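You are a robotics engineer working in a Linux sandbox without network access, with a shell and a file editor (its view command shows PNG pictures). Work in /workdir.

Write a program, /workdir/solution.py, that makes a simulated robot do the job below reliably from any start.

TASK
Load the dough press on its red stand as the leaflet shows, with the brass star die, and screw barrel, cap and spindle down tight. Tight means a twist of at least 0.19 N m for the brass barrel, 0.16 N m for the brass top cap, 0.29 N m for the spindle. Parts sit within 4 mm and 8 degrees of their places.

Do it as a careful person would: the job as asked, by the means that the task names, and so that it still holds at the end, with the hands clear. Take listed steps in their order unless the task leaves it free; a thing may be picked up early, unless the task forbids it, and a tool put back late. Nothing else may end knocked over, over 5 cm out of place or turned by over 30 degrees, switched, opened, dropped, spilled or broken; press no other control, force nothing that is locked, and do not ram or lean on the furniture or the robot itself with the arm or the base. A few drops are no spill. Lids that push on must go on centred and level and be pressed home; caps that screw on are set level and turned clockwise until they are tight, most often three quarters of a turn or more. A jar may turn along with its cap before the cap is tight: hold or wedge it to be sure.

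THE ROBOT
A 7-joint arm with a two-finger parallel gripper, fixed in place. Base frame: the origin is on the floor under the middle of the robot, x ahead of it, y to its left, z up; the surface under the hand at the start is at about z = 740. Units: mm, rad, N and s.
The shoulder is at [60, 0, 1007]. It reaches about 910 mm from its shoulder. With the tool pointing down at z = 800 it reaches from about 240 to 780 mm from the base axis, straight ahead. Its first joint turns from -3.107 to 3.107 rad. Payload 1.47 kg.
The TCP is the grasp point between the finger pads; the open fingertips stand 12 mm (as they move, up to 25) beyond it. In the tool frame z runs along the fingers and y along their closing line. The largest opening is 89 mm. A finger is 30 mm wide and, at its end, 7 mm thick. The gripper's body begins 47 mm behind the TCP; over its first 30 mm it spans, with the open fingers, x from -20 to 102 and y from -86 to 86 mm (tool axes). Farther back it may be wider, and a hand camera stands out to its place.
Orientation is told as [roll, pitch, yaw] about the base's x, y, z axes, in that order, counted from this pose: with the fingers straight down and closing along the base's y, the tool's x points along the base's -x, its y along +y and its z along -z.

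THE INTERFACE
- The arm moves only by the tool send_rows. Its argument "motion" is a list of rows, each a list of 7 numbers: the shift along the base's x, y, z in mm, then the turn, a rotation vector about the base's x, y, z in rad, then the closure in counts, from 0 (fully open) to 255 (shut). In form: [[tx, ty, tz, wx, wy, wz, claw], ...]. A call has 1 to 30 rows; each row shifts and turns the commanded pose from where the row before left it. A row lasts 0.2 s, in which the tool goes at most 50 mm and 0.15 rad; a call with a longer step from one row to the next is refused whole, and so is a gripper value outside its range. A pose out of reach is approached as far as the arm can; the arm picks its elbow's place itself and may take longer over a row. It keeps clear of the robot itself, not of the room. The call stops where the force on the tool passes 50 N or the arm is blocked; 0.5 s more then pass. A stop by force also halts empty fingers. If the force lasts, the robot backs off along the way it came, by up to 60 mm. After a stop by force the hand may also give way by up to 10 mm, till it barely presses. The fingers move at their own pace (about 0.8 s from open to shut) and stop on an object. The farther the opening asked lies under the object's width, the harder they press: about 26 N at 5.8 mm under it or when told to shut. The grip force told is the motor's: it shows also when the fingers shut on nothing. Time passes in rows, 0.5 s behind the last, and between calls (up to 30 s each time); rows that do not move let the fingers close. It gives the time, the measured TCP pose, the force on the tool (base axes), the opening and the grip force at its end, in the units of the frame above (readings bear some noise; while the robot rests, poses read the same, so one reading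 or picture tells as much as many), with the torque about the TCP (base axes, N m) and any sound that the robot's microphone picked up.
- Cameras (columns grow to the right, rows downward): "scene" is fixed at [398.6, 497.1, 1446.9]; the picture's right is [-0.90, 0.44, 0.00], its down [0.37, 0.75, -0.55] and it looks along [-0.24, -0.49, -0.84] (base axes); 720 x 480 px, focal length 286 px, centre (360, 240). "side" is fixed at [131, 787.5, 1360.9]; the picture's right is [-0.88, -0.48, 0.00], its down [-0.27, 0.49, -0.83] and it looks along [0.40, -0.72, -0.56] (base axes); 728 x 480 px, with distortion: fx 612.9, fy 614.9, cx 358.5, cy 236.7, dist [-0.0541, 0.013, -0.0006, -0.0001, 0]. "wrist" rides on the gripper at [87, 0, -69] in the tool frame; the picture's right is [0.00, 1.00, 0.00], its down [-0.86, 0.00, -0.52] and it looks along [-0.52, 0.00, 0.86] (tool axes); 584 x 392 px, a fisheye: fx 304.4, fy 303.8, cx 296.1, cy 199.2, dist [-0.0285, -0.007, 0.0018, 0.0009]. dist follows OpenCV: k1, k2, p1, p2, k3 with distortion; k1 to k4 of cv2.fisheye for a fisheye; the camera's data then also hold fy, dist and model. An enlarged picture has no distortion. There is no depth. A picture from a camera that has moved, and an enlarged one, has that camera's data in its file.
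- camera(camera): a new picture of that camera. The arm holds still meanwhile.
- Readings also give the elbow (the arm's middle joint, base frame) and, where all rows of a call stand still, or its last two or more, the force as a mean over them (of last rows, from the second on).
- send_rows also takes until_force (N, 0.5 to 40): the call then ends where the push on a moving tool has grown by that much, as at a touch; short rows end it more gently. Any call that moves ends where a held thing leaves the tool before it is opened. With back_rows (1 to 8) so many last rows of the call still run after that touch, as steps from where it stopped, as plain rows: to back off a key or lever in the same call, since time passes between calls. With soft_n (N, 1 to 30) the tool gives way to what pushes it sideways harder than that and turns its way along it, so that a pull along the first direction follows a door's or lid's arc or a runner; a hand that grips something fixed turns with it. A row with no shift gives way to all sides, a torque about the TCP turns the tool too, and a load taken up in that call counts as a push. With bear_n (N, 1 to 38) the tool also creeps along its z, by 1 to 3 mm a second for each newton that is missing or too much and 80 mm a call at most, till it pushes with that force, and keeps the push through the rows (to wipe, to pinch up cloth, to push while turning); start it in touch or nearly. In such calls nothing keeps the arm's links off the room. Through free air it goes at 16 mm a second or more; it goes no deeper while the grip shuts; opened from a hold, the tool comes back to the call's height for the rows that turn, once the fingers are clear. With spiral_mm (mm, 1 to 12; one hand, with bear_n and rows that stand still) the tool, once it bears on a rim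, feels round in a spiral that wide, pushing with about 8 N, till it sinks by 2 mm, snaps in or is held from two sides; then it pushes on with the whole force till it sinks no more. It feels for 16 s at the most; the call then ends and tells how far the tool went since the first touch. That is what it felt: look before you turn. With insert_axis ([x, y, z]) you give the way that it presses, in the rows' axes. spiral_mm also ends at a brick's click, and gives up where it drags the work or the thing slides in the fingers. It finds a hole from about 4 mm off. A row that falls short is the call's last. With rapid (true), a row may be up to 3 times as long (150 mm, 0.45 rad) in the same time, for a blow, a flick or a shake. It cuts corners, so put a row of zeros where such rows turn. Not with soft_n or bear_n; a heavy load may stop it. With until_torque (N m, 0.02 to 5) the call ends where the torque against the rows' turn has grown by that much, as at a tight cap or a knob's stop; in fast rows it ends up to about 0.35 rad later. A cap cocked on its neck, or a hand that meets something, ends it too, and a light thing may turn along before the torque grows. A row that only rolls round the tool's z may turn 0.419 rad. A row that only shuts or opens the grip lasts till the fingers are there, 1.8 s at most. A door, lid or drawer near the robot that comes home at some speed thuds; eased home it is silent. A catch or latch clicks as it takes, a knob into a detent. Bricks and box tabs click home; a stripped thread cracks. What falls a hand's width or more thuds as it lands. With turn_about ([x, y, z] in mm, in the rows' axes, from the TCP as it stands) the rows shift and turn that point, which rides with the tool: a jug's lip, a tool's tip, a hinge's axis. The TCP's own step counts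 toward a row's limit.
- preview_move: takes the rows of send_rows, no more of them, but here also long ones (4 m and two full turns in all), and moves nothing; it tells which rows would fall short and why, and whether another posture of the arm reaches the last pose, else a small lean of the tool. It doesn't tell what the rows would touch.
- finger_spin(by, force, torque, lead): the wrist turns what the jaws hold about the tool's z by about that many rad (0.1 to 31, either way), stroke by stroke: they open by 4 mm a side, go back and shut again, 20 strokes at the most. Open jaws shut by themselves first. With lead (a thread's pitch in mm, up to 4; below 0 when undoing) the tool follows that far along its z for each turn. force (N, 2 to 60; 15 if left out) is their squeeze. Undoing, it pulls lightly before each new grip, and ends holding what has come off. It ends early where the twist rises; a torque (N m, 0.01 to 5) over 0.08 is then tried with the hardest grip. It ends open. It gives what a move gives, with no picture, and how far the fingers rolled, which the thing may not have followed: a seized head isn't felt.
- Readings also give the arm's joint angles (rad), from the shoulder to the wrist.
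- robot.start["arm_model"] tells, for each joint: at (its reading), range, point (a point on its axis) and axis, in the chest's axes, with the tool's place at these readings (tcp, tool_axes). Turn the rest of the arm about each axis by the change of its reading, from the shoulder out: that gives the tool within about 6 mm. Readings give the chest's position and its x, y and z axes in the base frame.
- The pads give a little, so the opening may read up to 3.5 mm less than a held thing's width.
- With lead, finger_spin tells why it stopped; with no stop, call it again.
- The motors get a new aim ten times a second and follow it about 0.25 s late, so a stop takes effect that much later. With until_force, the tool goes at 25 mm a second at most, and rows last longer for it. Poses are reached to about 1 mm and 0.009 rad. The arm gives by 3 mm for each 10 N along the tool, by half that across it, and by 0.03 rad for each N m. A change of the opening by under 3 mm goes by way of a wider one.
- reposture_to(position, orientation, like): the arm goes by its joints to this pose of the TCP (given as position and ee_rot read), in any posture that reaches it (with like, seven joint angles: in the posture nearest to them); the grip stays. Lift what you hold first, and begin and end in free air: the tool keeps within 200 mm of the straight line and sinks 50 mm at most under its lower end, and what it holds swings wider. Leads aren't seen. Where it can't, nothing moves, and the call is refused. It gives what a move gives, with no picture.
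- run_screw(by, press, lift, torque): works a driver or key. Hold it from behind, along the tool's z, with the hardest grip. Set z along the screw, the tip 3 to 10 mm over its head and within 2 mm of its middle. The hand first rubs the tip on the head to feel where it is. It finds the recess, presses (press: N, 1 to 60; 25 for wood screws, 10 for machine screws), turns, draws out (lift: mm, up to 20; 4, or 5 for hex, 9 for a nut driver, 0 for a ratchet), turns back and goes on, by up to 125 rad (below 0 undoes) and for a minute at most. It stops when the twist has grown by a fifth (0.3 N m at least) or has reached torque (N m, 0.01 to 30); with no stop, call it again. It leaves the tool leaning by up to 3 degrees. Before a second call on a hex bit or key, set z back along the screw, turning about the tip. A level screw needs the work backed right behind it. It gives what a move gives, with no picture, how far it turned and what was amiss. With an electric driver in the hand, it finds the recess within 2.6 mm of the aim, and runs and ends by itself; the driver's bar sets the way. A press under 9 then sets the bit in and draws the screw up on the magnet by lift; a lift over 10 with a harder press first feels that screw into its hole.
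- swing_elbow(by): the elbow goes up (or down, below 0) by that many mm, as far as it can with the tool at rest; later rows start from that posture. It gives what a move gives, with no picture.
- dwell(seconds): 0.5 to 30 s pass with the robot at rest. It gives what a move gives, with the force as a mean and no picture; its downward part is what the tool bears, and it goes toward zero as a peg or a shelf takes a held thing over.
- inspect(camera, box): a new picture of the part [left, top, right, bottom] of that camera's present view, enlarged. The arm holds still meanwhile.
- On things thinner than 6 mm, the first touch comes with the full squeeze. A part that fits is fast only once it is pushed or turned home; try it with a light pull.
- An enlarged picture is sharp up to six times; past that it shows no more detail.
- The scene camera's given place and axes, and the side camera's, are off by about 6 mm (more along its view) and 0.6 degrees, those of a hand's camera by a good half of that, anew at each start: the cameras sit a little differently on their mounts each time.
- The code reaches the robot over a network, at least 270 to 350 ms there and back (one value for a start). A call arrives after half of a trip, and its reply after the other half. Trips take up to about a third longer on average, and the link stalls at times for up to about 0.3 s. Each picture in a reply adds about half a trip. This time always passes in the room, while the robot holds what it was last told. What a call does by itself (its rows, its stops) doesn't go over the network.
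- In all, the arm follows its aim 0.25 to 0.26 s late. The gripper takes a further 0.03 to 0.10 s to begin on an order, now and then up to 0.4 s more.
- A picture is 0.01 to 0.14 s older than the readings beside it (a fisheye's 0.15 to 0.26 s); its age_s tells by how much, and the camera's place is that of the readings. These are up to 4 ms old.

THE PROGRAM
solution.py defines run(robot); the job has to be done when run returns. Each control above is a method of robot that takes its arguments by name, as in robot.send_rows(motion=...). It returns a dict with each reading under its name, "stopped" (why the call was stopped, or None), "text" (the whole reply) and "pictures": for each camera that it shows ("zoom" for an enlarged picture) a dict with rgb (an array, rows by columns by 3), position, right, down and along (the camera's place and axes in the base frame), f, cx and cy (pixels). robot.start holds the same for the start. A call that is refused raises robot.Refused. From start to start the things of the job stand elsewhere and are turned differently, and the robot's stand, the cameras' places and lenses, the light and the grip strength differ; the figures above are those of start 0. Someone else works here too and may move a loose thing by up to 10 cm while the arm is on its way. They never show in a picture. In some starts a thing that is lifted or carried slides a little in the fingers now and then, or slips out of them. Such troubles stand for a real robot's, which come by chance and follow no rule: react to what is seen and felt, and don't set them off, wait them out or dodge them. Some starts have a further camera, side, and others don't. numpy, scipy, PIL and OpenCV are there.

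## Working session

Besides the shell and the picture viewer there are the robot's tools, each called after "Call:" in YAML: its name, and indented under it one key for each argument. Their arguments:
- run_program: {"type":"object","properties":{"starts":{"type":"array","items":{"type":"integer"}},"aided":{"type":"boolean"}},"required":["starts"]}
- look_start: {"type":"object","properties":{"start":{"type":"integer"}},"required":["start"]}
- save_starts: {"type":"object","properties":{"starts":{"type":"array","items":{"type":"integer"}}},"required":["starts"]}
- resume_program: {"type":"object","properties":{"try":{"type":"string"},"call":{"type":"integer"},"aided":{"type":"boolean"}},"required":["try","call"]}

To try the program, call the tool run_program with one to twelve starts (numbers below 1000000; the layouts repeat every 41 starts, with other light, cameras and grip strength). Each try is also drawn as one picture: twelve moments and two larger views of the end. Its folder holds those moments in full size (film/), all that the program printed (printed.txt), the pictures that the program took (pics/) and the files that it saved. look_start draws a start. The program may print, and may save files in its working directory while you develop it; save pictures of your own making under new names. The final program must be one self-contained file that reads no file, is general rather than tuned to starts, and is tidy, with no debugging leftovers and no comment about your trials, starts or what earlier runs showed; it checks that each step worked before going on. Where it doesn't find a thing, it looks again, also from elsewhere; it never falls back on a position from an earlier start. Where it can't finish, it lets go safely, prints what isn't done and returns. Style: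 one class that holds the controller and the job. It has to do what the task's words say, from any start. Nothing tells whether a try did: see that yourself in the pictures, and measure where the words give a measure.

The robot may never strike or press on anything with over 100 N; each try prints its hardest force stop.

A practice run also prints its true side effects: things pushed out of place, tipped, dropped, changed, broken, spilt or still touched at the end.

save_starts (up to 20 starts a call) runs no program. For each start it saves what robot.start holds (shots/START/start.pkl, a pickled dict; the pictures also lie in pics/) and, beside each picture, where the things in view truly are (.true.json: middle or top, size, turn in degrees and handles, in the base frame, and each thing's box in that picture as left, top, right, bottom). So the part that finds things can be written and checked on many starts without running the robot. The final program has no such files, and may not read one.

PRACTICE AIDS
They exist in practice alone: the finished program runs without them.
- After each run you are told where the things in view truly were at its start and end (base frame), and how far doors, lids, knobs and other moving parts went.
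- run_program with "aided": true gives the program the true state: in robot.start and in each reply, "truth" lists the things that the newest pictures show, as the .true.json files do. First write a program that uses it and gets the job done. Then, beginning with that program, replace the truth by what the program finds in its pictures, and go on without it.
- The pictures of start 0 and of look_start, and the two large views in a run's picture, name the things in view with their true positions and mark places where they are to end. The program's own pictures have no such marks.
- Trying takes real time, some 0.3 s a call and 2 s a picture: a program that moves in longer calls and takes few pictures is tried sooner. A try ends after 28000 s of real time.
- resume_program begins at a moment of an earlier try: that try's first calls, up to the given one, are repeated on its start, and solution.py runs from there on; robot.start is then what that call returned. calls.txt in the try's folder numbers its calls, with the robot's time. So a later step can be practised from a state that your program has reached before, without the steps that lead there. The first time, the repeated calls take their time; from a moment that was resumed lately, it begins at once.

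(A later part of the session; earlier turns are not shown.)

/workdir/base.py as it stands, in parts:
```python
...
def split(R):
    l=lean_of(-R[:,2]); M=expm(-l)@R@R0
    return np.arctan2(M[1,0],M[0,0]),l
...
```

```bash
cd /workdir; for s in 10 24 27 7 26 29 30 2; do echo == $s; python - runs/032_start$s/log.txt <<'P'
import sys,re
for l in open(sys.argv[1]):
    if 'TRUTH' in l:
        d=eval(l[l.index('TRUTH')+6:]); print('  ',{k.split()[-1]:(v[0][2],v[2]) for k,v in d.items() if v[0][2]>810})
    elif l.startswith(('spin','thread')): print('  ',l.strip()[:100])
P
done
```

```text
== 10
   {'die': (816.0, 136.0), 'barrel': (860.0, -118.0)}
   spin 18.361 the twist at the wrist rose to the torque asked for
   {'die': (816.0, 136.0), 'barrel': (851.0, -121.0)}
   {'die': (816.0, 136.0), 'roll': (846.0, -52.0), 'piston': (883.0, 74.0), 'barrel': (851.0, -121.0), 'cap': (907.0, -133.0)}
   spin 18.71 the twist at the wrist rose to the torque asked for
   {'die': (816.0, 136.0), 'roll': (846.0, -52.0), 'piston': (883.0, 74.0), 'barrel': (851.0, -121.0), 'cap': (898.0, -134.0)}
   thread 4.5 rise 0.0 [-2.12, -1.5, -0.88] [ -0.52  -0.29 104.38] 2.335
   thread 4.5 rise 0.0 [-1.74, -1.65, -5.0] [ -0.52  -0.29 104.38] 2.335
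   {'die': (816.0, 136.0), 'roll': (846.0, -52.0), 'piston': (883.0, 74.0), 'barrel': (851.0, -121.0), 'cap': (898.0, -134.0), 'spindle': (952.0, 162.0)}
   {'die': (816.0, 136.0), 'roll': (846.0, -53.0), 'piston': (883.0, 72.0), 'barrel': (851.0, -121.0), 'cap': (899.0, -134.0), 'spindle': (942.0, -6.0)}
== 24
   {'die': (816.0, 79.0), 'barrel': (860.0, -158.0)}
   spin 18.762 the twist at the wrist rose to the torque asked for
   {'die': (816.0, 79.0), 'barrel': (851.0, -157.0)}
   {'die': (816.0, 79.0), 'roll': (846.0, -121.0), 'piston': (883.0, -127.0), 'barrel': (851.0, -157.0), 'cap': (907.0, 138.0)}
   spin 19.059 the twist at the wrist rose to the torque asked for
   {'die': (816.0, 79.0), 'roll': (846.0, -121.0), 'piston': (883.0, -127.0), 'barrel': (851.0, -157.0), 'cap': (898.0, 137.0)}
   thread 4.5 rise 0.0 [4.6, 3.65, -1.03] [  1.03   0.25 104.1 ] 2.464
   thread 4.5 rise 0.0 [6.57, 5.37, -2.35] [  0.99   0.34 104.1 ] 2.464
   thread 4.5 rise 0.1 [9.59, 6.03, -6.93] [  0.88   0.07 104.21] 2.466
   {'die': (816.0, 79.0), 'roll': (846.0, -121.0), 'piston': (883.0, -127.0), 'barrel': (851.0, -157.0), 'cap': (898.0, 137.0), 'spindle': (952.0, 163.0)}
   {'die': (816.0, 79.0), 'roll': (846.0, -122.0), 'piston': (883.0, -129.0), 'barrel': (851.0, -157.0), 'cap': (899.0, 137.0), 'spindle': (942.0, -8.0)}
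== 27
   {'die': (816.0, -28.0), 'barrel': (860.0, -76.0)}
   spin 18.623 the twist at the wrist rose to the torque asked for
   {'die': (816.0, -28.0), 'barrel': (851.0, -76.0)}
   {'die': (816.0, -28.0), 'roll': (846.0, -39.0), 'piston': (883.0, 36.0), 'barrel': (851.0, -76.0), 'cap': (907.0, 40.0)}
   spin 19.042 the twist at the wrist rose to the torque asked for
   {'die': (816.0, -28.0), 'roll': (846.0, -39.0), 'piston': (883.0, 36.0), 'barrel': (851.0, -76.0), 'cap': (898.0, 40.0)}
   thread 4.5 rise 0.1 [1.73, 1.99, -1.41] [  0.62   0.57 103.17] 2.503
   thread 4.5 rise 0.1 [1.79, 0.37, -6.49] [  0.55   0.61 103.17] 2.503
   {'die': (816.0, -28.0), 'roll': (846.0, -39.0), 'piston': (883.0, 36.0), 'barrel': (851.0, -76.0), 'cap': (898.0, 40.0), 'spindle': (952.0, 132.0)}
   {'die': (816.0, -28.0), 'roll': (846.0, -40.0), 'piston': (883.0, 34.0), 'barrel': (851.0, -76.0), 'cap': (899.0, 40.0), 'spindle': (942.0, -38.0)}
== 7
   {'die': (816.0, -87.0), 'barrel': (860.0, 86.0)}
   spin 18.71 the twist at the wrist rose to the torque asked for
   {'die': (816.0, -87.0), 'barrel': (851.0, 52.0)}
   {'die': (816.0, -87.0), 'roll': (846.0, -13.0), 'piston': (883.0, -130.0), 'barrel': (851.0, 52.0), 'cap': (907.0, 93.0)}
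   spin 18.692 the twist at the wrist rose to the torque asked for
   {'die': (816.0, -88.0), 'roll': (846.0, -14.0), 'piston': (883.0, -130.0), 'barrel': (851.0, 52.0), 'cap': (898.0, 94.0)}
   thread 4.5 rise 0.1 [0.63, 0.21, -1.57] [  0.69   0.29 103.64] 2.478
   thread 4.5 rise 0.1 [0.31, 0.36, -7.54] [  0.63   0.2  103.64] 2.478
   {'die': (816.0, -88.0), 'roll': (846.0, -14.0), 'piston': (883.0, -130.0), 'barrel': (851.0, 52.0), 'cap': (898.0, 94.0), 'spindle': (951.0, 162.0)}
   {'die': (816.0, -88.0), 'roll': (846.0, -15.0), 'piston': (883.0, -132.0), 'barrel': (851.0, 52.0), 'cap': (899.0, 94.0), 'spindle': (942.0, 26.0)}
== 26
   {'die': (816.0, -11.0), 'barrel': (860.0, -71.0)}
   spin 18.884 the twist at the wrist rose to the torque asked for
   {'die': (816.0, -12.0), 'barrel': (851.0, -106.0)}
   {'die': (816.0, -12.0), 'roll': (846.0, 36.0), 'piston': (883.0, -58.0), 'barrel': (851.0, -106.0), 'cap': (907.0, 19.0)}
   spin 18.518 the twist at the wrist rose to the torque asked for
   {'die': (816.0, -12.0), 'roll': (846.0, 36.0), 'piston': (883.0, -58.0), 'barrel': (851.0, -107.0), 'cap': (898.0, 19.0)}
   thread 4.2 rise 0.0 [-1.92, 3.61, -0.55] [ -0.39  -0.32 105.13] 2.409
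   thread 4.2 rise 0.0 [-2.24, 3.01, -3.0] [ -0.29  -0.22 105.13] 2.407
   thread 4.2 rise 0.0 [-2.15, 2.99, -6.07] [ -0.5   -0.42 105.14] 2.409
   {'die': (816.0, -12.0), 'roll': (846.0, 36.0), 'piston': (883.0, -58.0), 'barrel': (851.0, -107.0), 'cap': (898.0, 19.0), 'spindle': (952.0, 179.0)}
   {'die': (816.0, -12.0), 'roll': (846.0, 35.0), 'piston': (883.0, -60.0), 'barrel': (851.0, -107.0), 'cap': (899.0, 19.0), 'spindle': (942.0, 26.0)}
== 29
   {'die': (816.0, 92.0), 'barrel': (860.0, -103.0)}
   spin 18.867 the twist at the wrist rose to the torque asked for
   {'die': (816.0, 91.0), 'barrel': (851.0, -138.0)}
   {'die': (816.0, 91.0), 'roll': (846.0, -133.0), 'piston': (883.0, 53.0), 'barrel': (851.0, -138.0), 'cap': (907.0, 124.0)}
   spin 18.884 the twist at the wrist rose to the torque asked for
   {'die': (816.0, 91.0), 'roll': (846.0, -133.0), 'piston': (883.0, 53.0), 'barrel': (851.0, -138.0), 'cap': (898.0, 123.0)}
   thread 4.5 rise 0.0 [-0.05, -0.41, -3.26] [  0.04  -0.28 103.62] 2.403
   thread 4.5 rise 0.0 [-2.17, -1.61, -6.49] [  0.08  -0.36 103.62] 2.405
   {'die': (816.0, 91.0), 'roll': (846.0, -133.0), 'piston': (883.0, 53.0), 'barrel': (851.0, -138.0), 'cap': (898.0, 123.0), 'spindle': (951.0, 162.0)}
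   {'die': (816.0, 91.0), 'roll': (846.0, -134.0), 'piston': (883.0, 51.0), 'barrel': (851.0, -138.0), 'cap': (899.0, 123.0), 'spindle': (942.0, 24.0)}
== 30
   {'die': (816.0, 103.0), 'barrel': (860.0, 105.0)}
   spin 19.164 the twist at the wrist rose to the torque asked for
   {'die': (816.0, 101.0), 'barrel': (851.0, 71.0)}
   {'die': (816.0, 102.0), 'roll': (846.0, 147.0), 'piston': (883.0, -109.0), 'barrel': (851.0, 71.0), 'cap': (907.0, 103.0)}
   spin 19.548 None
   spin 0.175 the twist at the wrist rose to the torque asked for
   {'die': (816.0, 101.0), 'roll': (846.0, 147.0), 'piston': (883.0, -109.0), 'barrel': (851.0, 71.0), 'cap': (898.0, 46.0)}
   thread 3.5999999999999996 rise 0.0 [0.07, 0.03, -1.33] [  0.15   1.21 103.69] 2.005
   thread 3.5999999999999996 rise 0.0 [-1.41, -0.43, -7.05] [ -0.     1.21 103.69] 2.005
   {'die': (816.0, 101.0), 'roll': (846.0, 147.0), 'piston': (883.0, -109.0), 'barrel': (851.0, 71.0), 'cap': (898.0, 46.0), 'spindle': (952.0, -147.0)}
   {'die': (816.0, 101.0), 'roll': (846.0, 146.0), 'piston': (883.0, -111.0), 'barrel': (851.0, 71.0), 'cap': (899.0, 46.0), 'spindle': (942.0, 28.0)}
== 2
   {'die': (816.0, 0.0), 'barrel': (860.0, 169.0)}
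   spin 18.867 the twist at the wrist rose to the torque asked for
   {'die': (816.0, -1.0), 'barrel': (851.0, 135.0)}
   {'die': (816.0, -1.0), 'roll': (846.0, -180.0), 'piston': (883.0, -73.0), 'barrel': (851.0, 135.0), 'cap': (907.0, -135.0)}
   spin 18.85 the twist at the wrist rose to the torque asked for
   {'die': (816.0, -1.0), 'roll': (846.0, 180.0), 'piston': (883.0, -74.0), 'barrel': (851.0, 134.0), 'cap': (898.0, -135.0)}
   thread 4.2 rise 0.0 [6.27, 0.53, -0.8] [  0.72   0.63 104.4 ] 2.346
   thread 4.2 rise 0.0 [6.1, 0.82, -4.05] [  0.66   0.55 104.4 ] 2.346
   {'die': (816.0, -1.0), 'roll': (846.0, 180.0), 'piston': (883.0, -74.0), 'barrel': (851.0, 134.0), 'cap': (898.0, -135.0), 'spindle': (952.0, 118.0)}
   {'die': (816.0, -1.0), 'roll': (846.0, 179.0), 'piston': (883.0, -76.0), 'barrel': (851.0, 134.0), 'cap': (899.0, -135.0), 'spindle': (942.0, -35.0)}
```

```bash
cd /workdir; ls runs | tr '\n' ' '; echo; for d in runs/031_start* runs/030_start*; do echo == $d; python - $d/log.txt <<'P'
import sys,re
for l in open(sys.argv[1]):
    if 'TRUTH' in l:
        d=eval(l[l.index('TRUTH')+6:]); print('  ',{k.split()[-1]:(v[0][2],v[2]) for k,v in d.items() if v[0][2]>810 and k.split()[-1] in('barrel','cap','spindle')})
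    elif l.startswith(('spin','PROBE')): print('  ',re.sub(r' +',' ',l.strip().replace('the twist at the wrist rose to the torque asked for','T'))[:330])
P
done 2>&1 | head -120
```

```text
003_start1 004_start1 005_start1 006_start1 007_start1 008_start3 009_start3 010_start3 011_start3 012_start0 012_start19 013_start1 013_start10 013_start11 013_start12 013_start2 013_start3 013_start4 013_start5 013_start6 013_start7 013_start8 013_start9 014_start13 014_start14 014_start15 014_start16 014_start17 014_start18 014_start20 014_start21 014_start22 014_start23 014_start24 014_start25 015_start26 015_start27 015_start28 015_start29 015_start30 016_start3 017_start3 018_start3 019_start3 020_start3 021_start3 022_start3 023_start3 023_start5 024_start0 024_start1 024_start2 025_start2 026_start2 026_start4 027_start10 027_start13 027_start19 027_start20 027_start24 027_start26 027_start7 027_start9 028_start7 029_start11 029_start12 029_start14 029_start15 029_start16 029_start5 029_start6 029_start8 030_start11 030_start12 030_start15 030_start16 030_start5 030_start8 031_start17 031_start18 031_start21 031_start22 031_start23 031_start25 031_start27 031_start28 032_start10 032_start2 032_start24 032_start26 032_start27 032_start29 032_start30 032_start7 
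== runs/031_start17
   {}
   {}
   {'barrel': (860.0, 131.0)}
   spin 18.884 T
   PROBE brass barrel r0 1.83 z 82.2 grip 27.7 0.58:-0.01 0.61:0.17 0.64:-0.09 0.67:-0.15 0.69:0.20 0.72:0.45 | 0.59:-0.45 0.44:-0.10 0.30:-0.06 0.15:-0.01 0.01:-0.03 -0.13:-0.43 | -0.06:0.33 0.04:0.37 0.15:0.26 0.25:-0.10 0.33:0.34 0.43:0.41 |
   {'barrel': (851.0, 100.0)}
   {'barrel': (851.0, 100.0), 'cap': (907.0, 154.0)}
   spin 18.692 T
   PROBE brass top cap r0 1.30 z 110.8 grip 27.7 0.54:0.57 | 0.43:-0.28 0.28:-0.18 0.13:-0.09 -0.01:-0.05 -0.15:-0.04 -0.30:-0.05 | -0.21:0.04 -0.11:0.06 -0.02:-0.01 0.08:0.06 0.17:0.16 0.27:0.18 0.36:0.23 0.45:0.31 0.54:0.49 |
   {'barrel': (851.0, 100.0), 'cap': (898.0, 153.0)}
   {'barrel': (851.0, 100.0), 'cap': (898.0, 153.0), 'spindle': (951.0, 162.0)}
   {'barrel': (851.0, 96.0), 'cap': (899.0, 149.0), 'spindle': (942.0, 17.0)}
== runs/031_start18
   {'barrel': (860.0, -42.0)}
   spin 19.373 None
   spin 3.316 T
   PROBE brass barrel r0 0.05 z 84.5 grip 27.7 0.50:0.47 | 0.37:-0.16 0.22:-0.04 0.07:0.00 -0.07:-0.05 -0.22:0.03 -0.36:-0.01 | -0.26:-0.02 -0.17:-0.04 -0.07:-0.05 0.02:-0.03 0.12:0.02 0.22:-0.05 0.32:-0.01 0.40:0.35 0.50:0.53 |
   {'barrel': (851.0, -74.0)}
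   {'barrel': (851.0, -74.0), 'cap': (907.0, -103.0)}
   spin 18.518 T
   PROBE brass top cap r0 1.72 z 110.1 grip 27.8 0.54:0.14 0.57:0.09 0.59:0.33 0.61:0.56 | 0.49:-0.25 0.33:-0.15 0.18:-0.06 0.04:-0.03 -0.11:-0.01 -0.26:-0.02 | -0.16:0.04 -0.06:0.02 0.03:0.07 0.13:0.07 0.23:0.10 0.33:0.16 0.42:0.24 0.52:0.23 0.61:0.47 |
   {'barrel': (851.0, -75.0), 'cap': (898.0, -128.0)}
   {'barrel': (851.0, -75.0), 'cap': (898.0, -128.0), 'spindle': (951.0, 133.0)}
   {'barrel': (851.0, -80.0), 'cap': (899.0, -133.0), 'spindle': (942.0, -14.0)}
== runs/031_start21
   {'barrel': (860.0, 155.0)}
   spin 18.884 T
   PROBE brass barrel r0 1.80 z 81.9 grip 28.0 0.59:0.33 0.63:0.14 0.65:0.08 0.68:0.19 0.70:0.34 0.73:0.46 | 0.62:-0.43 0.46:-0.08 0.32:-0.10 0.18:-0.24 0.04:-0.23 -0.09:-0.32 | -0.03:0.59 |
   {'barrel': (851.0, 123.0)}
   {'barrel': (851.0, 123.0), 'cap': (907.0, -149.0)}
   spin 18.692 T
   PROBE brass top cap r0 1.29 z 110.5 grip 27.4 0.54:0.38 0.57:0.49 | 0.45:-0.21 0.29:-0.21 0.14:-0.06 -0.01:-0.05 -0.14:-0.07 -0.29:-0.03 | -0.20:0.08 -0.10:0.02 -0.00:0.03 0.10:0.05 0.20:0.10 0.29:0.11 0.39:0.24 0.48:0.31 0.58:0.41 |
   {'barrel': (851.0, 122.0), 'cap': (898.0, -149.0)}
   {'barrel': (851.0, 122.0), 'cap': (898.0, -149.0), 'spindle': (951.0, 162.0)}
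   {'barrel': (851.0, 119.0), 'cap': (899.0, -152.0), 'spindle': (942.0, 18.0)}
== runs/031_start22
   {'barrel': (860.0, 19.0)}
   spin 18.692 T
   PROBE brass barrel r0 1.65 z 80.9 grip 27.7 0.58:0.21 0.61:0.19 0.65:0.10 0.67:-0.12 0.70:-0.07 0.72:0.48 | 0.60:-0.40 0.46:-0.24 0.32:-0.40 0.18:-0.17 0.03:-0.15 -0.10:-0.50 | -0.04:0.60 |
   {'barrel': (851.0, -12.0)}
   {'barrel': (851.0, -12.0), 'cap': (907.0, 103.0)}
   spin 18.867 T
   PROBE brass top cap r0 1.39 z 109.0 grip 27.5 0.56:0.34 0.58:0.26 0.62:0.16 0.65:0.09 0.68:0.17 0.70:0.53 | 0.57:-0.24 0.42:-0.17 0.28:-0.08 0.13:-0.04 -0.01:-0.02 -0.15:-0.01 | -0.07:0.06 0.04:0.04 0.13:0.04 0.22:0.03 0.32:0.09 0.42:0.16 0.51:0.26 0.61:0.30 0.70:0.40 0.79:0.49 |
   {'barrel': (851.0, -15.0), 'cap': (898.0, 100.0)}
   {'barrel': (851.0, -15.0), 'cap': (898.0, 100.0), 'spindle': (951.0, 162.0)}
   {'barrel': (851.0, -18.0), 'cap': (899.0, 98.0), 'spindle': (942.0, 19.0)}
== runs/031_start23
   {'barrel': (860.0, 176.0)}
   spin 18.902 T
   PROBE brass barrel r0 1.83 z 82.3 grip 27.9 0.58:-0.02 0.61:0.10 0.64:-0.22 0.66:0.07 0.69:0.06 0.71:0.49 | 0.59:-0.45 0.44:-0.21 0.30:-0.33 0.16:-0.28 0.01:-0.19 -0.13:-0.44 | -0.06:0.27 0.04:0.19 0.14:-0.06 0.24:-0.10 0.33:0.40 0.43:0.15 0.53:0.23 0.63:-0.11 0.71:0.53 |
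   {'barrel': (851.0, 145.0)}
   {'barrel': (851.0, 145.0), 'cap': (907.0, 69.0)}
   spin 18.692 T
   PROBE brass top cap r0 1.34 z 109.1 grip 28.1 0.54:0.43 | 0.42:-0.29 0.27:-0.10 0.12:0.00 -0.02:0.01 -0.17:0.04 -0.31:0.00 | -0.22:-0.03 -0.12:0.00 -0.02:-0.03 0.07:-0.02 0.17:0.09 0.26:0.15 0.36:0.22 0.45:0.31 0.55:0.33 0.64:0.32 0.74:0.22 0.83:0.33 0.93:0.52 |
   {'barrel': (851.0, 144.0), 'cap': (898.0, 68.0)}
   {'barrel': (851.0, 144.0), 'cap': (898.0, 69.0), 'spindle': (951.0, 161.0)}
   {'barrel': (851.0, 141.0), 'cap': (899.0, 65.0), 'spindle': (942.0, 18.0)}
== runs/031_start25
   {'barrel': (860.0, -169.0)}
   spin 18.692 T
   PROBE brass barrel r0 1.71 z 80.3 grip 28.3 0.57:0.37 0.60:0.19 0.64:0.36 0.67:0.32 0.69:0.08 0.72:0.24 0.76:-0.04 0.78:0.09 0.81:0.25 0.83:0.55 | 0.70:-0.03 0.56:0.05 0.42:0.03 0.27:0.01 0.13:-0.02 -0.01:0.01 | 0.08:0.00 0.18:-0.02 0.27:0.07 0.36:0.02 0.46:0.06 0.55:-0.01 0.64:-0.07 0.74:-0.12 0.82:0.50 |
   {'barrel': (851.0, 160.0)}
   {'barrel': (851.0, 160.0), 'cap': (907.0, 131.0)}
   spin 18.797 T
   PROBE brass top cap r0 1.29 z 108.1 grip 27.9 0.55:0.27 0.57:0.24 0.60:0.36 0.63:0.55 | 0.50:-0.25 0.36:-0.20 0.21:0.05 0.07:0.02 -0.08:0.06 -0.22:0.03 | -0.13:-0.04 -0.03:0.01 0.07:-0.01 0.16:-0.03 0.26:0.06 0.35:0.14 0.45:0.19 0.54:0.23 0.63:0.41 |
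   {'barrel': (851.0, 157.0), 'cap': (898.0, 127.0)}
   {'barrel': (851.0, 157.0), 'cap': (898.0, 127.0), 'spindle': (951.0, 162.0)}
   {'barrel': (851.0, 154.0), 'cap': (899.0, 124.0), 'spindle': (942.0, 18.0)}
== runs/031_start27
   {'barrel': (860.0, -91.0)}
   spin 19.199 None
   spin 0.192 T
   PROBE brass barrel r0 0.31 z 81.7 grip 20.0 0.50:0.21 0.53:0.14 0.56:0.17 0.59:0.02 0.62:0.12 0.65:0.08 0.67:0.42 | 0.55:-0.24 0.40:0.02 0.26:0.03 0.13:-0.02 -0.01:-0.05 -0.15:-0.02 | -0.06:0.04 0.03:0.04 0.13:-0.01 0.21:0.01 0.30:0.01 0.41:-0.05 0.50:0.01 0.59:0.13 0.67:0.44 |
   {'barrel': (851.0, -119.0)}
   {'barrel': (851.0, -119.0), 'cap': (907.0, 35.0)}
   spin 18.71 T
   PROBE brass top cap r0 1.45 z 109.5 grip 20.1 0.53:0.41 | 0.41:-0.26 0.26:-0.18 0.11:-0.10 -0.04:-0.06 -0.19:-0.05 -0.34:-0.04 | -0.25:0.04 -0.15:-0.01 -0.05:0.04 0.05:0.04 0.15:0.10 0.24:0.17 0.34:0.24 0.44:0.26 0.53:0.34 0.63:0.41 |
   {'barrel': (851.0, -122.0), 'cap': (898.0, 32.0)}
   {'barrel': (851.0, -122.0), 'cap': (898.0, 32.0), 'spindle': (951.0, 132.0)}
   {'barrel': (851.0, -126.0), 'cap': (899.0, 28.0), 'spindle': (942.0, -14.0)}
== runs/031_start28
   {'barrel': (860.0, 166.0)}
   spin 19.426 T
   PROBE brass barrel r0 1.88 z 82.4 grip 28.1 0.59:0.19 0.62:0.33 0.66:0.23 0.68:0.13 0.72:0.01 0.74:0.02 0.77:0.18 0.79:0.35 0.82:0.43 | 0.71:-0.41 0.56:-0.28 0.41:-0.06 0.27:-0.48 0.12:-0.14 -0.01:-0.38 | 0.06:0.49 |
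   {'barrel': (851.0, 135.0)}
   {'barrel': (851.0, 135.0), 'cap': (907.0, 80.0)}
   spin 18.71 T
   PROBE brass top cap r0 1.32 z 110.8 grip 27.7 0.55:0.30 0.58:0.16 0.61:0.16 0.64:0.09 0.66:0.49 | 0.54:-0.31 0.39:-0.11 0.24:-0.01 0.10:-0.06 -0.05:-0.01 -0.20:-0.03 | -0.10:0.01 -0.01:0.03 0.09:0.07 0.19:0.04 0.28:0.10 0.38:0.17 0.47:0.19 0.57:0.27 0.66:0.41 |
   {'barrel': (851.0, 133.0), 'cap': (898.0, 79.0)}
   {'barrel': (851.0, 133.0), 'cap': (898.0, 79.0), 'spindle': (951.0, 162.0)}
   {'barrel': (851.0, 130.0), 'cap': (899.0, 75.0), 'spindle': (942.0, 18.0)}
== runs/030_start11
   spin 19.373 None
   spin 0.017 T
   spin 19.234 T
   {'barrel': (851.0, 78.0), 'cap': (898.0, 151.0), 'spindle': (954.0, 62.0)}
   {'barrel': (851.0, 76.0), 'cap': (899.0, 149.0), 'spindle': (942.0, 31.0)}
   {'barrel': (851.0, 75.0), 'cap': (899.0, 148.0), 'spindle': (942.0, 20.0)}
== runs/030_start12
   spin 19.652 T
   spin 18.71 T
   {'barrel': (851.0, 114.0), 'cap': (898.0, -59.0)}
   {'barrel': (851.0, 114.0), 'cap': (898.0, -59.0)}
   {'barrel': (851.0, 114.0), 'cap': (898.0, -59.0), 'spindle': (951.0, 163.0)}
   {'barrel': (851.0, 113.0), 'cap': (899.0, -60.0), 'spindle': (942.0, 21.0)}
== runs/030_start15
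   spin 19.408 T
   spin 19.059 T
   {'barrel': (851.0, 40.0), 'cap': (898.0, -22.0)}
   {'barrel': (851.0, 40.0), 'cap': (898.0, -22.0)}
   {'barrel': (851.0, 40.0), 'cap': (898.0, -22.0), 'spindle': (951.0, 162.0)}
   {'barrel': (851.0, 38.0), 'cap': (899.0, -24.0), 'spindle': (942.0, 22.0)}
== runs/030_start16
   spin 19.024 T
   spin 18.692 T
   {'barrel': (851.0, -83.0), 'cap': (898.0, -174.0)}
   {'barrel': (851.0, -83.0), 'cap': (898.0, -174.0)}
   {'barrel': (851.0, -83.0), 'cap': (898.0, -174.0), 'spindle': (952.0, 162.0)}
   {'barrel': (851.0, -83.0), 'cap': (899.0, -175.0), 'spindle': (942.0, -4.0)}
```

```bash
cd /workdir; grep -n -B8 -A22 finger_spin runs/032_start27/calls.txt | head -60 | cut -c1-220; cat x_spin.py | head -60; ls runs/032_start27 | head -20
```

```text
92-92 248.1 s send_rows
93-93 248.5 s inspect
94-94 250.4 s send_rows
95-95 252.8 s send_rows
96-96 254.3 s send_rows
97-97 255.7 s send_rows
98-98 257.2 s send_rows
99-99 261.1 s send_rows
100:100 334.7 s finger_spin
101-101 336.1 s send_rows
102-102 338.1 s send_rows
103-103 339.7 s send_rows
104-104 341.4 s send_rows
105-105 343.0 s send_rows
106-106 344.6 s send_rows
107-107 346.3 s send_rows
108-108 348.7 s send_rows
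109-109 350.4 s send_rows
110-110 352.8 s send_rows
111-111 354.4 s send_rows
112-112 356.2 s send_rows
113-113 358.6 s send_rows
114-114 359.6 s send_rows
115-115 360.8 s send_rows
116-116 361.8 s send_rows
117-117 362.8 s send_rows
118-118 363.9 s send_rows
119-119 365.1 s send_rows
120-120 366.9 s send_rows
121-121 369.3 s send_rows
122-122 369.6 s inspect
--
199-199 558.8 s send_rows
200-200 559.1 s inspect
201-201 560.9 s send_rows
202-202 563.5 s send_rows
203-203 565.0 s send_rows
204-204 566.4 s send_rows
205-205 567.8 s send_rows
206-206 570.9 s send_rows
207:207 642.2 s finger_spin
208-208 643.6 s send_rows
209-209 645.6 s send_rows
210-210 647.2 s send_rows
211-211 648.9 s send_rows
212-212 650.6 s send_rows
213-213 652.2 s send_rows
214-214 653.8 s send_rows
215-215 656.3 s send_rows
216-216 657.9 s send_rows
217-217 659.6 s send_rows
218-218 660.6 s send_rows
219-219 661.7 s send_rows
220-220 662.7 s send_rows
221-221 663.7 s send_rows
222-222 664.7 s send_rows
223-223 666.7 s send_rows
224-224 668.5 s send_rows
225-225 671.0 s send_rows
226-226 671.3 s inspect

def run(robot):
    global VERBOSE; VERBOSE=0
    np.set_printoptions(suppress=True, precision=3, linewidth=200)
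    robot.start['pictures']={'wrist':robot.camera(camera='wrist')['pictures']['wrist']}
    j=DoughPressJob(robot); j.grip(80)
    j.mount[:]=[-0.03,-1.09,-2.46,0,0,0]; j.mount[:],p,R=MOUNT
    j.stand=Pose(np.array(p),np.array(R)); N=j.stand.p
    j.shift(UP*50)
    def show(tag): print(tag,j.state['position'],'j7',round(j.roll,2),'F',j.state['wrist_force'],'T',j.state['wrist_torque'],j.state['opening'],(j.state['stopped'] or '')[:50],j.state.get('sound',''))
    print(j.state["joints allow a turn about the tool's z of"],j.state['joint angles'],j.state['elbow'])
    #(by=300); print(j.state["joint angles"],j.state["elbow"],j.state["text"][:200],j.state['t'])
    for st in STEPS[:5]: j.loaded[st.shape]=upright(j.stand.along(st.home))
    j.map_terrain(); j.rough=np.zeros((801,801),np.float32); j.search([SPINDLE],[np.array([690.,-55,740])])
    print(j.state['joint angles'],j.state['elbow'])
    j.pick(STEPS[5]); j.set_on(STEPS[5])
    print(j.state['joint angles'],j.state['elbow'])
    show('start')
    def roll(by,rate=.3,**o):
        n=int(np.ceil(abs(by)/rate)); a=by/n
        ax=-UP
        return j.send([np.r_[ax*max(a,0)*3/(2*np.pi),ax*a]]*n+[np.zeros(6)]*2,**o)
    j.zoom(N+UP*110,20)
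    roll(2.4-j.roll,bear_n=3); show('first')
    j.zoom(N+UP*110,20)
    j.send([np.r_[0,0,1,0,0,0]]*4+[np.zeros(6)]*3); show('pull'); print(j.state.get('mean force'))
    if j.state['mean force'][2]>-2: return
    j.send([np.r_[0,0,-1,0,0,0]]*3+[np.zeros(6)]*3); show('back')
    for k in range(14):
        j.grip(74); z=j.tool.p[2]
        if k==0: j.settle(Pose(np.r_[N[:2],z],tool_axes(yaw_and_lean(j.tool.R)[0])))
        j.send([np.r_[0,0,0,UP*np.pi/8]]*8+[np.zeros(6)]*2); j.grip(0); show('regrip')
        if j.state['opening']<55: break
        s=roll(np.pi,.2,until_torque=.15); show('stroke')
        if s: break
    for k in range(8):
        roll(.03,.03); show('nudge')
        if abs(j.state['wrist_torque'][2])>.5: break
    j.grip(78); j.shift(UP*40)
    j.zoom(N+UP*110,60)
MOUNT= [[-0.03361927359777217, -1.0857311350582175, -2.464392213406401, 0.0005090692250775355, -0.0024245374543272425, -0.007520153017152715], [620.0239000996016, 120.40960808662244, 802.488834117782], [[0.9987147234316935, 0.050684328946490255, 0.0], [-0.050684328946490255, 0.9987147234316935, 0.0], [0.0, 0.0, 1.0]]]
calls.txt
film
film.png
held_001.pkl
held_002.pkl
held_003.pkl
held_004.pkl
held_005.pkl
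held_006.pkl
log.txt
pics
printed.txt
solution.py
table_000.pkl
```

```bash
cd /workdir; cat > x_bar.py <<'P'
import numpy as np
def run(robot):
    st=robot.start; claw=[0.]
    S={'s':st}
    def send(rows,**o):
        S['s']=robot.send_rows(motion=[[*map(float,r),claw[0]] for r in rows],**o); return S['s']
    def truth():
        t=robot.inspect(camera='wrist',box=[150,100,450,380]).get('truth',[])
        return {x['name'].split()[-1]:(x['centre'],x.get('yaw')) for x in t if x['centre'][2]>790}
    def roll(): return S['s']['joint angles'][6]
    def tw(a,n=1,lead=True,rest=3):
        return send([[0,0,-a/n*3/6.283*lead,0,0,-a/n]]*n+[[0]*6]*rest)
    def grip(o): claw[0]=float(np.clip(255*(1-o/89),0,255)); send([[0]*6])
    print(truth())
    S['s']=robot.finger_spin(by=15.5,force=20,lead=3); print(S['s']['text']); claw[0]=255*(1-S['s']['opening']/89)
    print(truth())
    d=-2.5-roll(); tw(d,int(abs(d)/.4)+1,False)
    grip(0); print(truth())
    for k in range(48):
        s=tw(.1); print(f"{roll():.2f} T {s['wrist_torque'][2]:.2f} F {s['wrist_force']} o {s['opening']} {s.get('sound','')}", truth() if k%2 and k>20 else '')
    for k in range(16):
        s=tw(-.1); print(f"{roll():.2f} T {s['wrist_torque'][2]:.2f} F {s['wrist_force']} o {s['opening']} {s.get('sound','')}", truth() if k%2 else '')
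    for k in range(18):
        s=tw(.1); print(f"{roll():.2f} T {s['wrist_torque'][2]:.2f} F {s['wrist_force']} o {s['opening']} {s.get('sound','')}", truth() if k%2 else '')
P
cp x_bar.py solution.py
```

```text
(no output)
```

Call:
resume_program:
  try: "032_start27"
  call: 99
  aided: true

```text
start 27: the program ran to its end; ended at 469 s after 119 calls; force stops 0; side effects: dp barrel is still touched; picture: runs/033_start27/film.png
truly, at the start (base frame, mm): brass star die middle [645.0, 314.0, 753.0], turned 13.0 degrees; dough roll middle [454.0, -269.0, 764.0], turned -89.0 degrees; white piston middle [435.0, 31.0, 753.0], turned 34.0 degrees; brass barrel middle [745.0, 218.0, 787.0], turned -55.0 degrees; brass top cap middle [650.0, -302.0, 752.0], turned -16.0 degrees; spindle middle [716.0, -104.0, 796.0], turned -90.0 degrees; steel ribbon die middle [539.0, 288.0, 755.0], turned -97.0 degrees; orange laddu middle [540.0, 390.0, 763.0], turned -176.0 degrees; die board middle [584.0, 240.0, 745.0], turned -97.0 degrees; cup of fried rings middle [613.0, 390.0, 760.0], turned -35.0 degrees; orange laddu middle [540.0, 463.0, 763.0], turned 137.0 degrees
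truly, at the end (base frame, mm): brass star die middle [570.0, 70.0, 816.0], turned -28.0 degrees; dough roll middle [454.0, -269.0, 764.0], turned -89.0 degrees; white piston middle [435.0, 31.0, 753.0], turned 34.0 degrees; brass barrel middle [570.0, 70.0, 851.0], turned -76.0 degrees; brass top cap middle [650.0, -302.0, 752.0], turned -16.0 degrees; spindle middle [716.0, -104.0, 796.0], turned -90.0 degrees; die board middle [584.0, 240.0, 745.0], turned -97.0 degrees; spindle board middle [671.0, -104.0, 765.0], turned -90.0 degrees; steel ribbon die middle [540.0, 288.0, 755.0], turned -97.0 degrees; orange laddu middle [540.0, 390.0, 763.0], turned -176.0 degrees; cup of fried rings middle [613.0, 390.0, 760.0], turned -35.0 degrees; press leaflet middle [921.0, -23.0, 873.0], turned -93.0 degrees; cup of fried coils middle [686.0, 390.0, 760.0], turned 106.0 degrees; steel saucer middle [565.0, -275.0, 746.0], turned 90.0 degrees; orange laddu middle [540.0, 463.0, 763.0], turned 137.0 degrees; cup of fried rings middle [613.0, 463.0, 760.0], turned -82.0 degrees
-23.0, 873.0], -93.0)}
0.81 T 0.00 F [-2.7, -1.1, -0.2] o 49.5  
0.71 T 0.00 F [-2.7, -1.8, 0.5] o 49.5  {'die': ([570.0, 70.0, 816.0], -28.0), 'barrel': ([570.0, 70.0, 852.0], 15.0), 'spindle': ([716.0, -104.0, 796.0], -90.0), 'leaflet': ([921.0, -23.0, 873.0], -93.0)}
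0.80 T 0.04 F [-3.7, -2.0, 0.4] o 49.5  
0.90 T -0.01 F [-4.4, -1.8, 0.9] o 49.5  {'die': ([570.0, 70.0, 816.0], -28.0), 'barrel': ([570.0, 70.0, 852.0], 4.0), 'spindle': ([716.0, -104.0, 796.0], -90.0), 'leaflet': ([921.0, -23.0, 873.0], -93.0)}
1.00 T 0.02 F [-2.5, -1.8, 0.1] o 49.5  
1.10 T 0.02 F [-3.1, -1.7, 0.7] o 49.5  {'die': ([570.0, 70.0, 816.0], -28.0), 'barrel': ([570.0, 70.0, 852.0], -7.0), 'spindle': ([716.0, -104.0, 796.0], -90.0), 'leaflet': ([921.0, -23.0, 873.0], -93.0)}
1.19 T 0.02 F [-3.8, -1.7, 1.1] o 49.5  
1.29 T -0.04 F [-4.7, -1.8, 1.0] o 49.5  {'die': ([570.0, 70.0, 816.0], -28.0), 'barrel': ([570.0, 70.0, 851.0], -19.0), 'spindle': ([716.0, -104.0, 796.0], -90.0), 'leaflet': ([921.0, -23.0, 873.0], -93.0)}
1.40 T 0.05 F [-3.0, -1.1, -0.7] o 49.5  
1.49 T 0.03 F [-2.6, 0.6, -0.3] o 49.5  {'die': ([570.0, 70.0, 816.0], -28.0), 'barrel': ([570.0, 70.0, 851.0], -30.0), 'spindle': ([716.0, -104.0, 796.0], -90.0), 'leaflet': ([921.0, -23.0, 873.0], -93.0)}
1.59 T -0.01 F [-1.8, 1.1, 0.8] o 49.5  
1.70 T 0.03 F [-4.2, 0.2, -0.1] o 49.5  {'die': ([570.0, 70.0, 816.0], -28.0), 'barrel': ([570.0, 70.0, 851.0], -42.0), 'spindle': ([716.0, -104.0, 796.0], -90.0), 'leaflet': ([921.0, -23.0, 873.0], -93.0)}
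1.79 T 0.05 F [-2.7, 1.6, 0.4] o 49.5  
1.89 T 0.10 F [-2.5, 2.8, 0.4] o 49.0  {'die': ([570.0, 70.0, 816.0], -28.0), 'barrel': ([570.0, 70.0, 851.0], -53.0), 'spindle': ([716.0, -104.0, 796.0], -90.0), 'leaflet': ([921.0, -23.0, 873.0], -93.0)}
1.99 T 0.20 F [-3.6, 0.6, 1.4] o 49.0  
2.09 T 0.09 F [-2.7, -1.2, 0.5] o 49.0  {'die': ([570.0, 70.0, 816.0], -28.0), 'barrel': ([570.0, 70.0, 851.0], -64.0), 'spindle': ([716.0, -104.0, 796.0], -90.0), 'leaflet': ([921.0, -23.0, 873.0], -93.0)}
2.19 T 0.09 F [-2.4, 0.9, -0.1] o 48.8  
2.28 T 0.21 F [-2.4, 0.6, -0.4] o 48.8  {'die': ([570.0, 70.0, 816.0], -28.0), 'barrel': ([570.0, 70.0, 851.0], -68.0), 'spindle': ([716.0, -104.0, 796.0], -90.0), 'leaflet': ([921.0, -23.0, 873.0], -93.0)}
2.39 T 0.20 F [-0.5, -0.9, -0.1] o 48.8  
2.47 T 0.39 F [1.7, 1.2, -0.2] o 49.2  {'die': ([570.0, 70.0, 816.0], -28.0), 'barrel': ([570.0, 70.0, 851.0], -76.0), 'spindle': ([716.0, -104.0, 796.0], -90.0), 'leaflet': ([921.0, -23.0, 873.0], -93.0)}
```

```bash
cd /workdir; sed -E "s/, 'spindle'.*//; s/'die': \(\[[^]]*\], /die /; s/'barrel': \(\[[0-9.]*, [0-9.]*, /barrel /" runs/033_start27/printed.txt | cut -c1-420 | awk 'NR<8 || NR>28'
```

```text
{die -28.0), barrel 860.0], -77.0)
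t: 310.4
position: [569.8, 70.5, 886.2]
ee_rot: [-0.012, -0.009, 1.273]
wrist_force: [-0.7, -0.1, 1.1]
mean force: [0.3, 0.22, -0.32]
wrist_torque: [0.01, -0.01, -0.03]
-1.22 T 0.01 F [-2.4, -2.3, -1.0] o 48.7  
-1.12 T 0.02 F [-3.7, -2.1, -1.6] o 48.7  
-1.03 T 0.04 F [-3.4, -3.4, -0.6] o 48.7  
-0.93 T 0.06 F [-3.4, -1.5, -0.1] o 48.7  
-0.83 T 0.01 F [-3.2, -2.2, 0.4] o 48.7  
-0.73 T 0.00 F [-3.1, -2.7, 0.0] o 48.7  
-0.64 T 0.06 F [-2.4, -2.5, -1.7] o 48.7  
-0.54 T -0.05 F [-2.5, -2.6, -1.9] o 48.7  
-0.45 T 0.01 F [-2.0, -2.7, -1.6] o 48.4  
-0.36 T -0.01 F [-2.3, -3.2, -1.3] o 48.4  
-0.25 T -0.05 F [-4.4, -3.2, -1.7] o 48.4  {die -28.0), barrel 852.0], -10.0)
-0.16 T -0.01 F [-1.9, -2.5, -1.7] o 48.4  
-0.07 T -0.01 F [-2.0, -2.7, -1.9] o 48.4  {die -28.0), barrel 851.0], -22.0)
0.03 T 0.01 F [-2.1, -3.7, -1.3] o 48.4  
0.13 T -0.02 F [-2.1, -2.6, -0.3] o 48.4  {die -28.0), barrel 851.0], -33.0)
0.22 T -0.02 F [-1.0, -2.3, 0.5] o 48.4  
0.33 T 0.00 F [-1.5, -2.4, -0.4] o 48.4  {die -28.0), barrel 851.0], -45.0)
0.41 T -0.02 F [-2.4, -3.3, -0.2] o 48.4  
0.51 T 0.06 F [0.1, -2.4, -3.1] o 48.4  {die -28.0), barrel 851.0], -56.0)
0.61 T -0.03 F [-1.7, -3.7, -1.5] o 48.4  
0.70 T 0.27 F [-1.7, -2.5, -1.6] o 48.4  {die -28.0), barrel 851.0], -67.0)
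0.80 T 0.34 F [-3.5, -1.4, 0.7] o 48.6  
0.89 T 0.43 F [-4.7, -2.1, -1.1] o 48.6  {die -28.0), barrel 851.0], -76.0)
0.99 T 0.31 F [-3.4, -3.1, 0.4] o 49.9  
1.10 T 0.24 F [-4.0, -2.5, 0.2] o 49.9  {die -28.0), barrel 851.0], -76.0)
1.19 T 0.10 F [-2.3, -0.8, 0.1] o 49.1  
1.28 T 0.50 F [-1.6, -0.9, 2.5] o 48.6  {die -28.0), barrel 851.0], -76.0)
1.39 T 0.28 F [-0.5, 2.7, 2.4] o 49.8  
1.50 T 0.18 F [-0.7, -0.5, 1.9] o 49.8  {die -28.0), barrel 851.0], -76.0)
1.59 T 0.16 F [-3.5, 0.6, 3.6] o 48.9  
1.68 T 0.44 F [-1.9, -1.0, -0.2] o 48.9  {die -28.0), barrel 851.0], -76.0)
1.79 T 0.33 F [-3.0, -0.3, 0.5] o 49.7  
1.89 T 0.17 F [-1.1, 2.3, 0.5] o 49.7  {die -28.0), barrel 851.0], -76.0)
1.98 T 0.09 F [-4.4, 0.6, 0.9] o 48.9  
2.08 T 0.41 F [-2.0, 0.2, 0.0] o 49.1  {die -28.0), barrel 851.0], -76.0)
2.18 T 0.28 F [2.2, 0.6, -1.2] o 49.5  
2.29 T 0.18 F [-0.4, -0.4, -0.6] o 49.5  {die -28.0), barrel 851.0], -76.0)
2.21 T -0.33 F [0.1, 0.1, -1.1] o 49.5  
2.10 T -0.18 F [0.4, 1.1, -0.2] o 49.5  {die -28.0), barrel 851.0], -66.0)
2.00 T 0.03 F [-0.5, -0.8, 1.3] o 49.5  
1.90 T -0.07 F [-1.5, 0.5, 2.7] o 49.5  {die -28.0), barrel 851.0], -54.0)
1.80 T -0.04 F [-1.7, 0.9, 1.6] o 49.5  
1.70 T 0.05 F [2.0, 0.8, 0.3] o 49.5  {die -28.0), barrel 851.0], -43.0)
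1.60 T 0.00 F [0.7, -0.6, 2.4] o 49.5  
1.51 T -0.02 F [-0.6, -0.6, 2.5] o 49.5  {die -28.0), barrel 851.0], -31.0)
1.40 T -0.03 F [-2.5, -1.5, 0.5] o 49.5  
1.30 T 0.00 F [-2.4, -1.9, 1.8] o 49.5  {die -28.0), barrel 851.0], -20.0)
1.20 T -0.05 F [-4.0, -2.0, 0.9] o 49.5  
1.11 T -0.02 F [-4.4, -2.2, 0.5] o 49.5  {die -28.0), barrel 852.0], -8.0)
1.01 T 0.00 F [0.0, 0.4, -0.2] o 49.5  
0.90 T -0.05 F [-2.4, -1.8, 0.6] o 49.5  {die -28.0), barrel 852.0], 4.0)
0.81 T 0.00 F [-2.7, -1.1, -0.2] o 49.5  
0.71 T 0.00 F [-2.7, -1.8, 0.5] o 49.5  {die -28.0), barrel 852.0], 15.0)
0.80 T 0.04 F [-3.7, -2.0, 0.4] o 49.5  
0.90 T -0.01 F [-4.4, -1.8, 0.9] o 49.5  {die -28.0), barrel 852.0], 4.0)
1.00 T 0.02 F [-2.5, -1.8, 0.1] o 49.5  
1.10 T 0.02 F [-3.1, -1.7, 0.7] o 49.5  {die -28.0), barrel 852.0], -7.0)
1.19 T 0.02 F [-3.8, -1.7, 1.1] o 49.5  
1.29 T -0.04 F [-4.7, -1.8, 1.0] o 49.5  {die -28.0), barrel 851.0], -19.0)
1.40 T 0.05 F [-3.0, -1.1, -0.7] o 49.5  
1.49 T 0.03 F [-2.6, 0.6, -0.3] o 49.5  {die -28.0), barrel 851.0], -30.0)
1.59 T -0.01 F [-1.8, 1.1, 0.8] o 49.5  
1.70 T 0.03 F [-4.2, 0.2, -0.1] o 49.5  {die -28.0), barrel 851.0], -42.0)
1.79 T 0.05 F [-2.7, 1.6, 0.4] o 49.5  
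1.89 T 0.10 F [-2.5, 2.8, 0.4] o 49.0  {die -28.0), barrel 851.0], -53.0)
1.99 T 0.20 F [-3.6, 0.6, 1.4] o 49.0  
2.09 T 0.09 F [-2.7, -1.2, 0.5] o 49.0  {die -28.0), barrel 851.0], -64.0)
2.19 T 0.09 F [-2.4, 0.9, -0.1] o 48.8  
2.28 T 0.21 F [-2.4, 0.6, -0.4] o 48.8  {die -28.0), barrel 851.0], -68.0)
2.39 T 0.20 F [-0.5, -0.9, -0.1] o 48.8  
2.47 T 0.39 F [1.7, 1.2, -0.2] o 49.2  {die -28.0), barrel 851.0], -76.0)
```

```bash
cd /workdir; grep -h SOUND runs/*/log.txt | cut -c1-60 | sort | uniq -c | sort -rn | head -5; grep -m1 finger_spin runs/032_start7/calls.txt runs/032_start26/calls.txt runs/032_start29/calls.txt; sed -i "s/if x\['centre'\]\[2\]>790/if x['name'] in ('brass barrel','brass star die')/; s/(x\['centre'\],x.get('yaw'))/(x['centre'][2],x.get('yaw'))/" x_bar.py; cp x_bar.py solution.py
```

```text
runs/032_start7/calls.txt:102 337.0 s finger_spin
runs/032_start26/calls.txt:129 411.0 s finger_spin
runs/032_start29/calls.txt:97 313.6 s finger_spin
```

```bash
cd /workdir; grep -rhi "thud\|click\|crack" runs/*/printed.txt runs/*/log.txt | cut -c1-160 | sort | uniq -c | sort -rn | head; sed -n 1,22p runs/033_start27/printed.txt | cut -c1-200
```

```text
{'die': ([570.0, 70.0, 816.0], -28.0), 'barrel': ([570.0, 70.0, 860.0], -77.0), 'spindle': ([716.0, -104.0, 796.0], -90.0), 'leaflet': ([921.0, -23.0, 873.0], -93.0)}
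t: 310.4
position: [569.8, 70.5, 886.2]
ee_rot: [-0.012, -0.009, 1.273]
wrist_force: [-0.7, -0.1, 1.1]
mean force: [0.3, 0.22, -0.32]
wrist_torque: [0.01, -0.01, -0.03]
opening: 74.5
grip_force: 0.0
joint angles: [0.236, 0.229, -0.106, 2.004, 0.033, 0.897, 1.983]
elbow: [175.9, 24.2, 1283.2]
chest position: [-0.1, 0.0, 1006.9]
chest axes: [[1.0, 0.0, 0.0], [0.0, 1.0, 0.0], [0.0, 0.0, 1.0]]
fingers rolled: 15.499
strokes: 6
{'die': ([570.0, 70.0, 816.0], -28.0), 'barrel': ([570.0, 70.0, 853.0], 115.0), 'spindle': ([716.0, -104.0, 796.0], -90.0), 'leaflet': ([921.0, -23.0, 873.0], -93.0)}
{'die': ([570.0, 70.0, 816.0], -28.0), 'barrel': ([570.0, 70.0, 853.0], 115.0), 'spindle': ([716.0, -104.0, 796.0], -90.0), 'leaflet': ([921.0, -23.0, 873.0], -93.0)}
-2.28 T 0.00 F [-0.2, -0.2, 0.6] o 48.7  
-2.18 T 0.02 F [2.3, -1.9, 0.4] o 48.7  
-2.09 T -0.01 F [-0.7, -0.8, 0.0] o 48.7  
-1.99 T -0.04 F [-1.8, -1.5, -1.2] o 48.7  
-1.89 T 0.02 F [-3.2, -2.2, 0.2] o 48.7  
```

Call:
resume_program:
  try: "032_start7"
  call: 101
  aided: true

```text
start 7: the program ran to its end; ended at 468 s after 119 calls; force stops 0; side effects: dp barrel is still touched; picture: runs/034_start7/film.png
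truly, at the start (base frame, mm): brass star die middle [588.0, 280.0, 752.0], turned -92.0 degrees; dough roll middle [650.0, -12.0, 764.0], turned -40.0 degrees; white piston middle [381.0, 151.0, 753.0], turned -134.0 degrees; brass barrel middle [653.0, 469.0, 793.0], turned 83.0 degrees; brass top cap middle [397.0, -20.0, 752.0], turned 63.0 degrees; spindle middle [595.0, 144.0, 796.0], turned -92.0 degrees
truly, at the end (base frame, mm): brass star die middle [521.0, 320.0, 816.0], turned -88.0 degrees; dough roll middle [650.0, -12.0, 764.0], turned -40.0 degrees; white piston middle [381.0, 151.0, 753.0], turned -134.0 degrees; brass barrel middle [520.0, 320.0, 851.0], turned 56.0 degrees; brass top cap middle [397.0, -20.0, 752.0], turned 63.0 degrees; spindle middle [595.0, 144.0, 796.0], turned -92.0 degrees; die board middle [544.0, 485.0, 745.0], turned -90.0 degrees; spindle board middle [551.0, 146.0, 765.0], turned -92.0 degrees; steel ribbon die middle [494.0, 527.0, 755.0], turned -90.0 degrees; press leaflet middle [805.0, 134.0, 873.0], turned -95.0 degrees; orange laddu middle [490.0, 640.0, 763.0], turned -176.0 degrees; cup of fried rings middle [563.0, 640.0, 760.0], turned -35.0 degrees; cup of fried coils middle [636.0, 640.0, 760.0], turned 106.0 degrees; steel saucer middle [515.0, -25.0, 746.0], turned 90.0 degrees; orange laddu middle [490.0, 713.0, 763.0], turned 137.0 degrees; cup of fried rings middle [563.0, 713.0, 760.0], turned -82.0 degrees
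, -87.0), 'barrel': (851.0, 56.0)}
1.99 T 0.21 F [1.6, -0.2, 2.7] o 49.5  
2.09 T 0.20 F [1.3, 2.2, 1.9] o 49.2  {'die': (816.0, -87.0), 'barrel': (851.0, 56.0)}
2.19 T 0.25 F [2.4, 1.7, 2.2] o 48.7  
2.27 T 0.50 F [1.8, 3.3, 2.4] o 48.9  {'die': (816.0, -87.0), 'barrel': (851.0, 56.0)}
2.20 T -0.10 F [3.3, -2.2, 0.4] o 48.8  
2.10 T -0.09 F [1.3, -0.9, 1.2] o 48.8  {'die': (816.0, -87.0), 'barrel': (851.0, 61.0)}
2.00 T -0.02 F [1.0, 1.2, -0.6] o 48.8  
1.90 T -0.04 F [1.0, 0.8, 0.0] o 48.8  {'die': (816.0, -87.0), 'barrel': (851.0, 73.0)}
1.81 T 0.04 F [1.7, 1.4, 0.2] o 48.8  
1.71 T -0.04 F [-0.4, -0.5, 1.4] o 48.8  {'die': (816.0, -87.0), 'barrel': (851.0, 84.0)}
1.62 T -0.03 F [2.7, 0.1, 0.0] o 48.8  
1.52 T -0.01 F [1.7, 1.3, 0.9] o 48.6  {'die': (816.0, -87.0), 'barrel': (851.0, 96.0)}
1.42 T -0.07 F [-0.1, 0.1, 0.8] o 48.6  
1.33 T -0.02 F [-0.3, -0.7, 0.6] o 48.6  {'die': (816.0, -87.0), 'barrel': (851.0, 107.0)}
1.23 T 0.04 F [4.4, 1.4, -0.2] o 48.6  
1.14 T -0.04 F [2.7, 1.3, -0.3] o 48.6  {'die': (816.0, -87.0), 'barrel': (851.0, 119.0)}
1.03 T -0.01 F [0.5, -3.2, 1.2] o 48.6  
0.94 T -0.04 F [-0.5, -3.7, 0.6] o 48.6  {'die': (816.0, -87.0), 'barrel': (851.0, 131.0)}
0.85 T -0.03 F [-0.9, -4.3, 1.2] o 48.6  
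0.74 T 0.05 F [-0.1, -2.6, 1.1] o 48.6  {'die': (816.0, -87.0), 'barrel': (851.0, 142.0)}
0.84 T -0.03 F [-2.3, -5.0, 2.9] o 48.6  
0.94 T 0.02 F [0.3, -3.5, -0.6] o 48.6  {'die': (816.0, -87.0), 'barrel': (851.0, 131.0)}
1.04 T -0.05 F [0.4, -4.0, 0.6] o 48.6  
1.13 T -0.07 F [2.3, -1.3, -0.5] o 48.6  {'die': (816.0, -87.0), 'barrel': (851.0, 119.0)}
1.23 T 0.03 F [1.9, 1.0, -0.4] o 48.6  
1.32 T -0.06 F [-2.0, -0.7, 1.1] o 48.6  {'die': (816.0, -87.0), 'barrel': (851.0, 108.0)}
1.42 T -0.02 F [4.0, 2.4, 0.5] o 48.6  
1.52 T 0.03 F [2.7, 4.3, -0.2] o 48.6  {'die': (816.0, -87.0), 'barrel': (851.0, 96.0)}
1.61 T -0.02 F [2.7, 2.0, -0.3] o 48.6  
1.71 T 0.00 F [1.6, 1.3, -0.9] o 48.6  {'die': (816.0, -87.0), 'barrel': (851.0, 85.0)}
1.81 T -0.02 F [4.6, 1.9, 0.2] o 48.6  
1.90 T 0.04 F [0.4, -0.8, 0.8] o 48.6  {'die': (816.0, -87.0), 'barrel': (851.0, 73.0)}
2.00 T 0.05 F [-2.6, -3.3, 0.9] o 48.6  
2.10 T 0.08 F [0.4, -2.5, -0.2] o 48.6  {'die': (816.0, -87.0), 'barrel': (851.0, 62.0)}
2.17 T 0.40 F [0.2, -0.6, -0.1] o 48.8  
2.27 T 0.18 F [1.3, 0.1, 0.5] o 49.3  {'die': (816.0, -88.0), 'barrel': (851.0, 56.0)}
2.37 T 0.28 F [-2.2, -0.8, -0.2] o 49.6  
2.47 T 0.21 F [-4.3, -0.1, -0.2] o 49.3  {'die': (816.0, -88.0), 'barrel': (851.0, 56.0)}
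```

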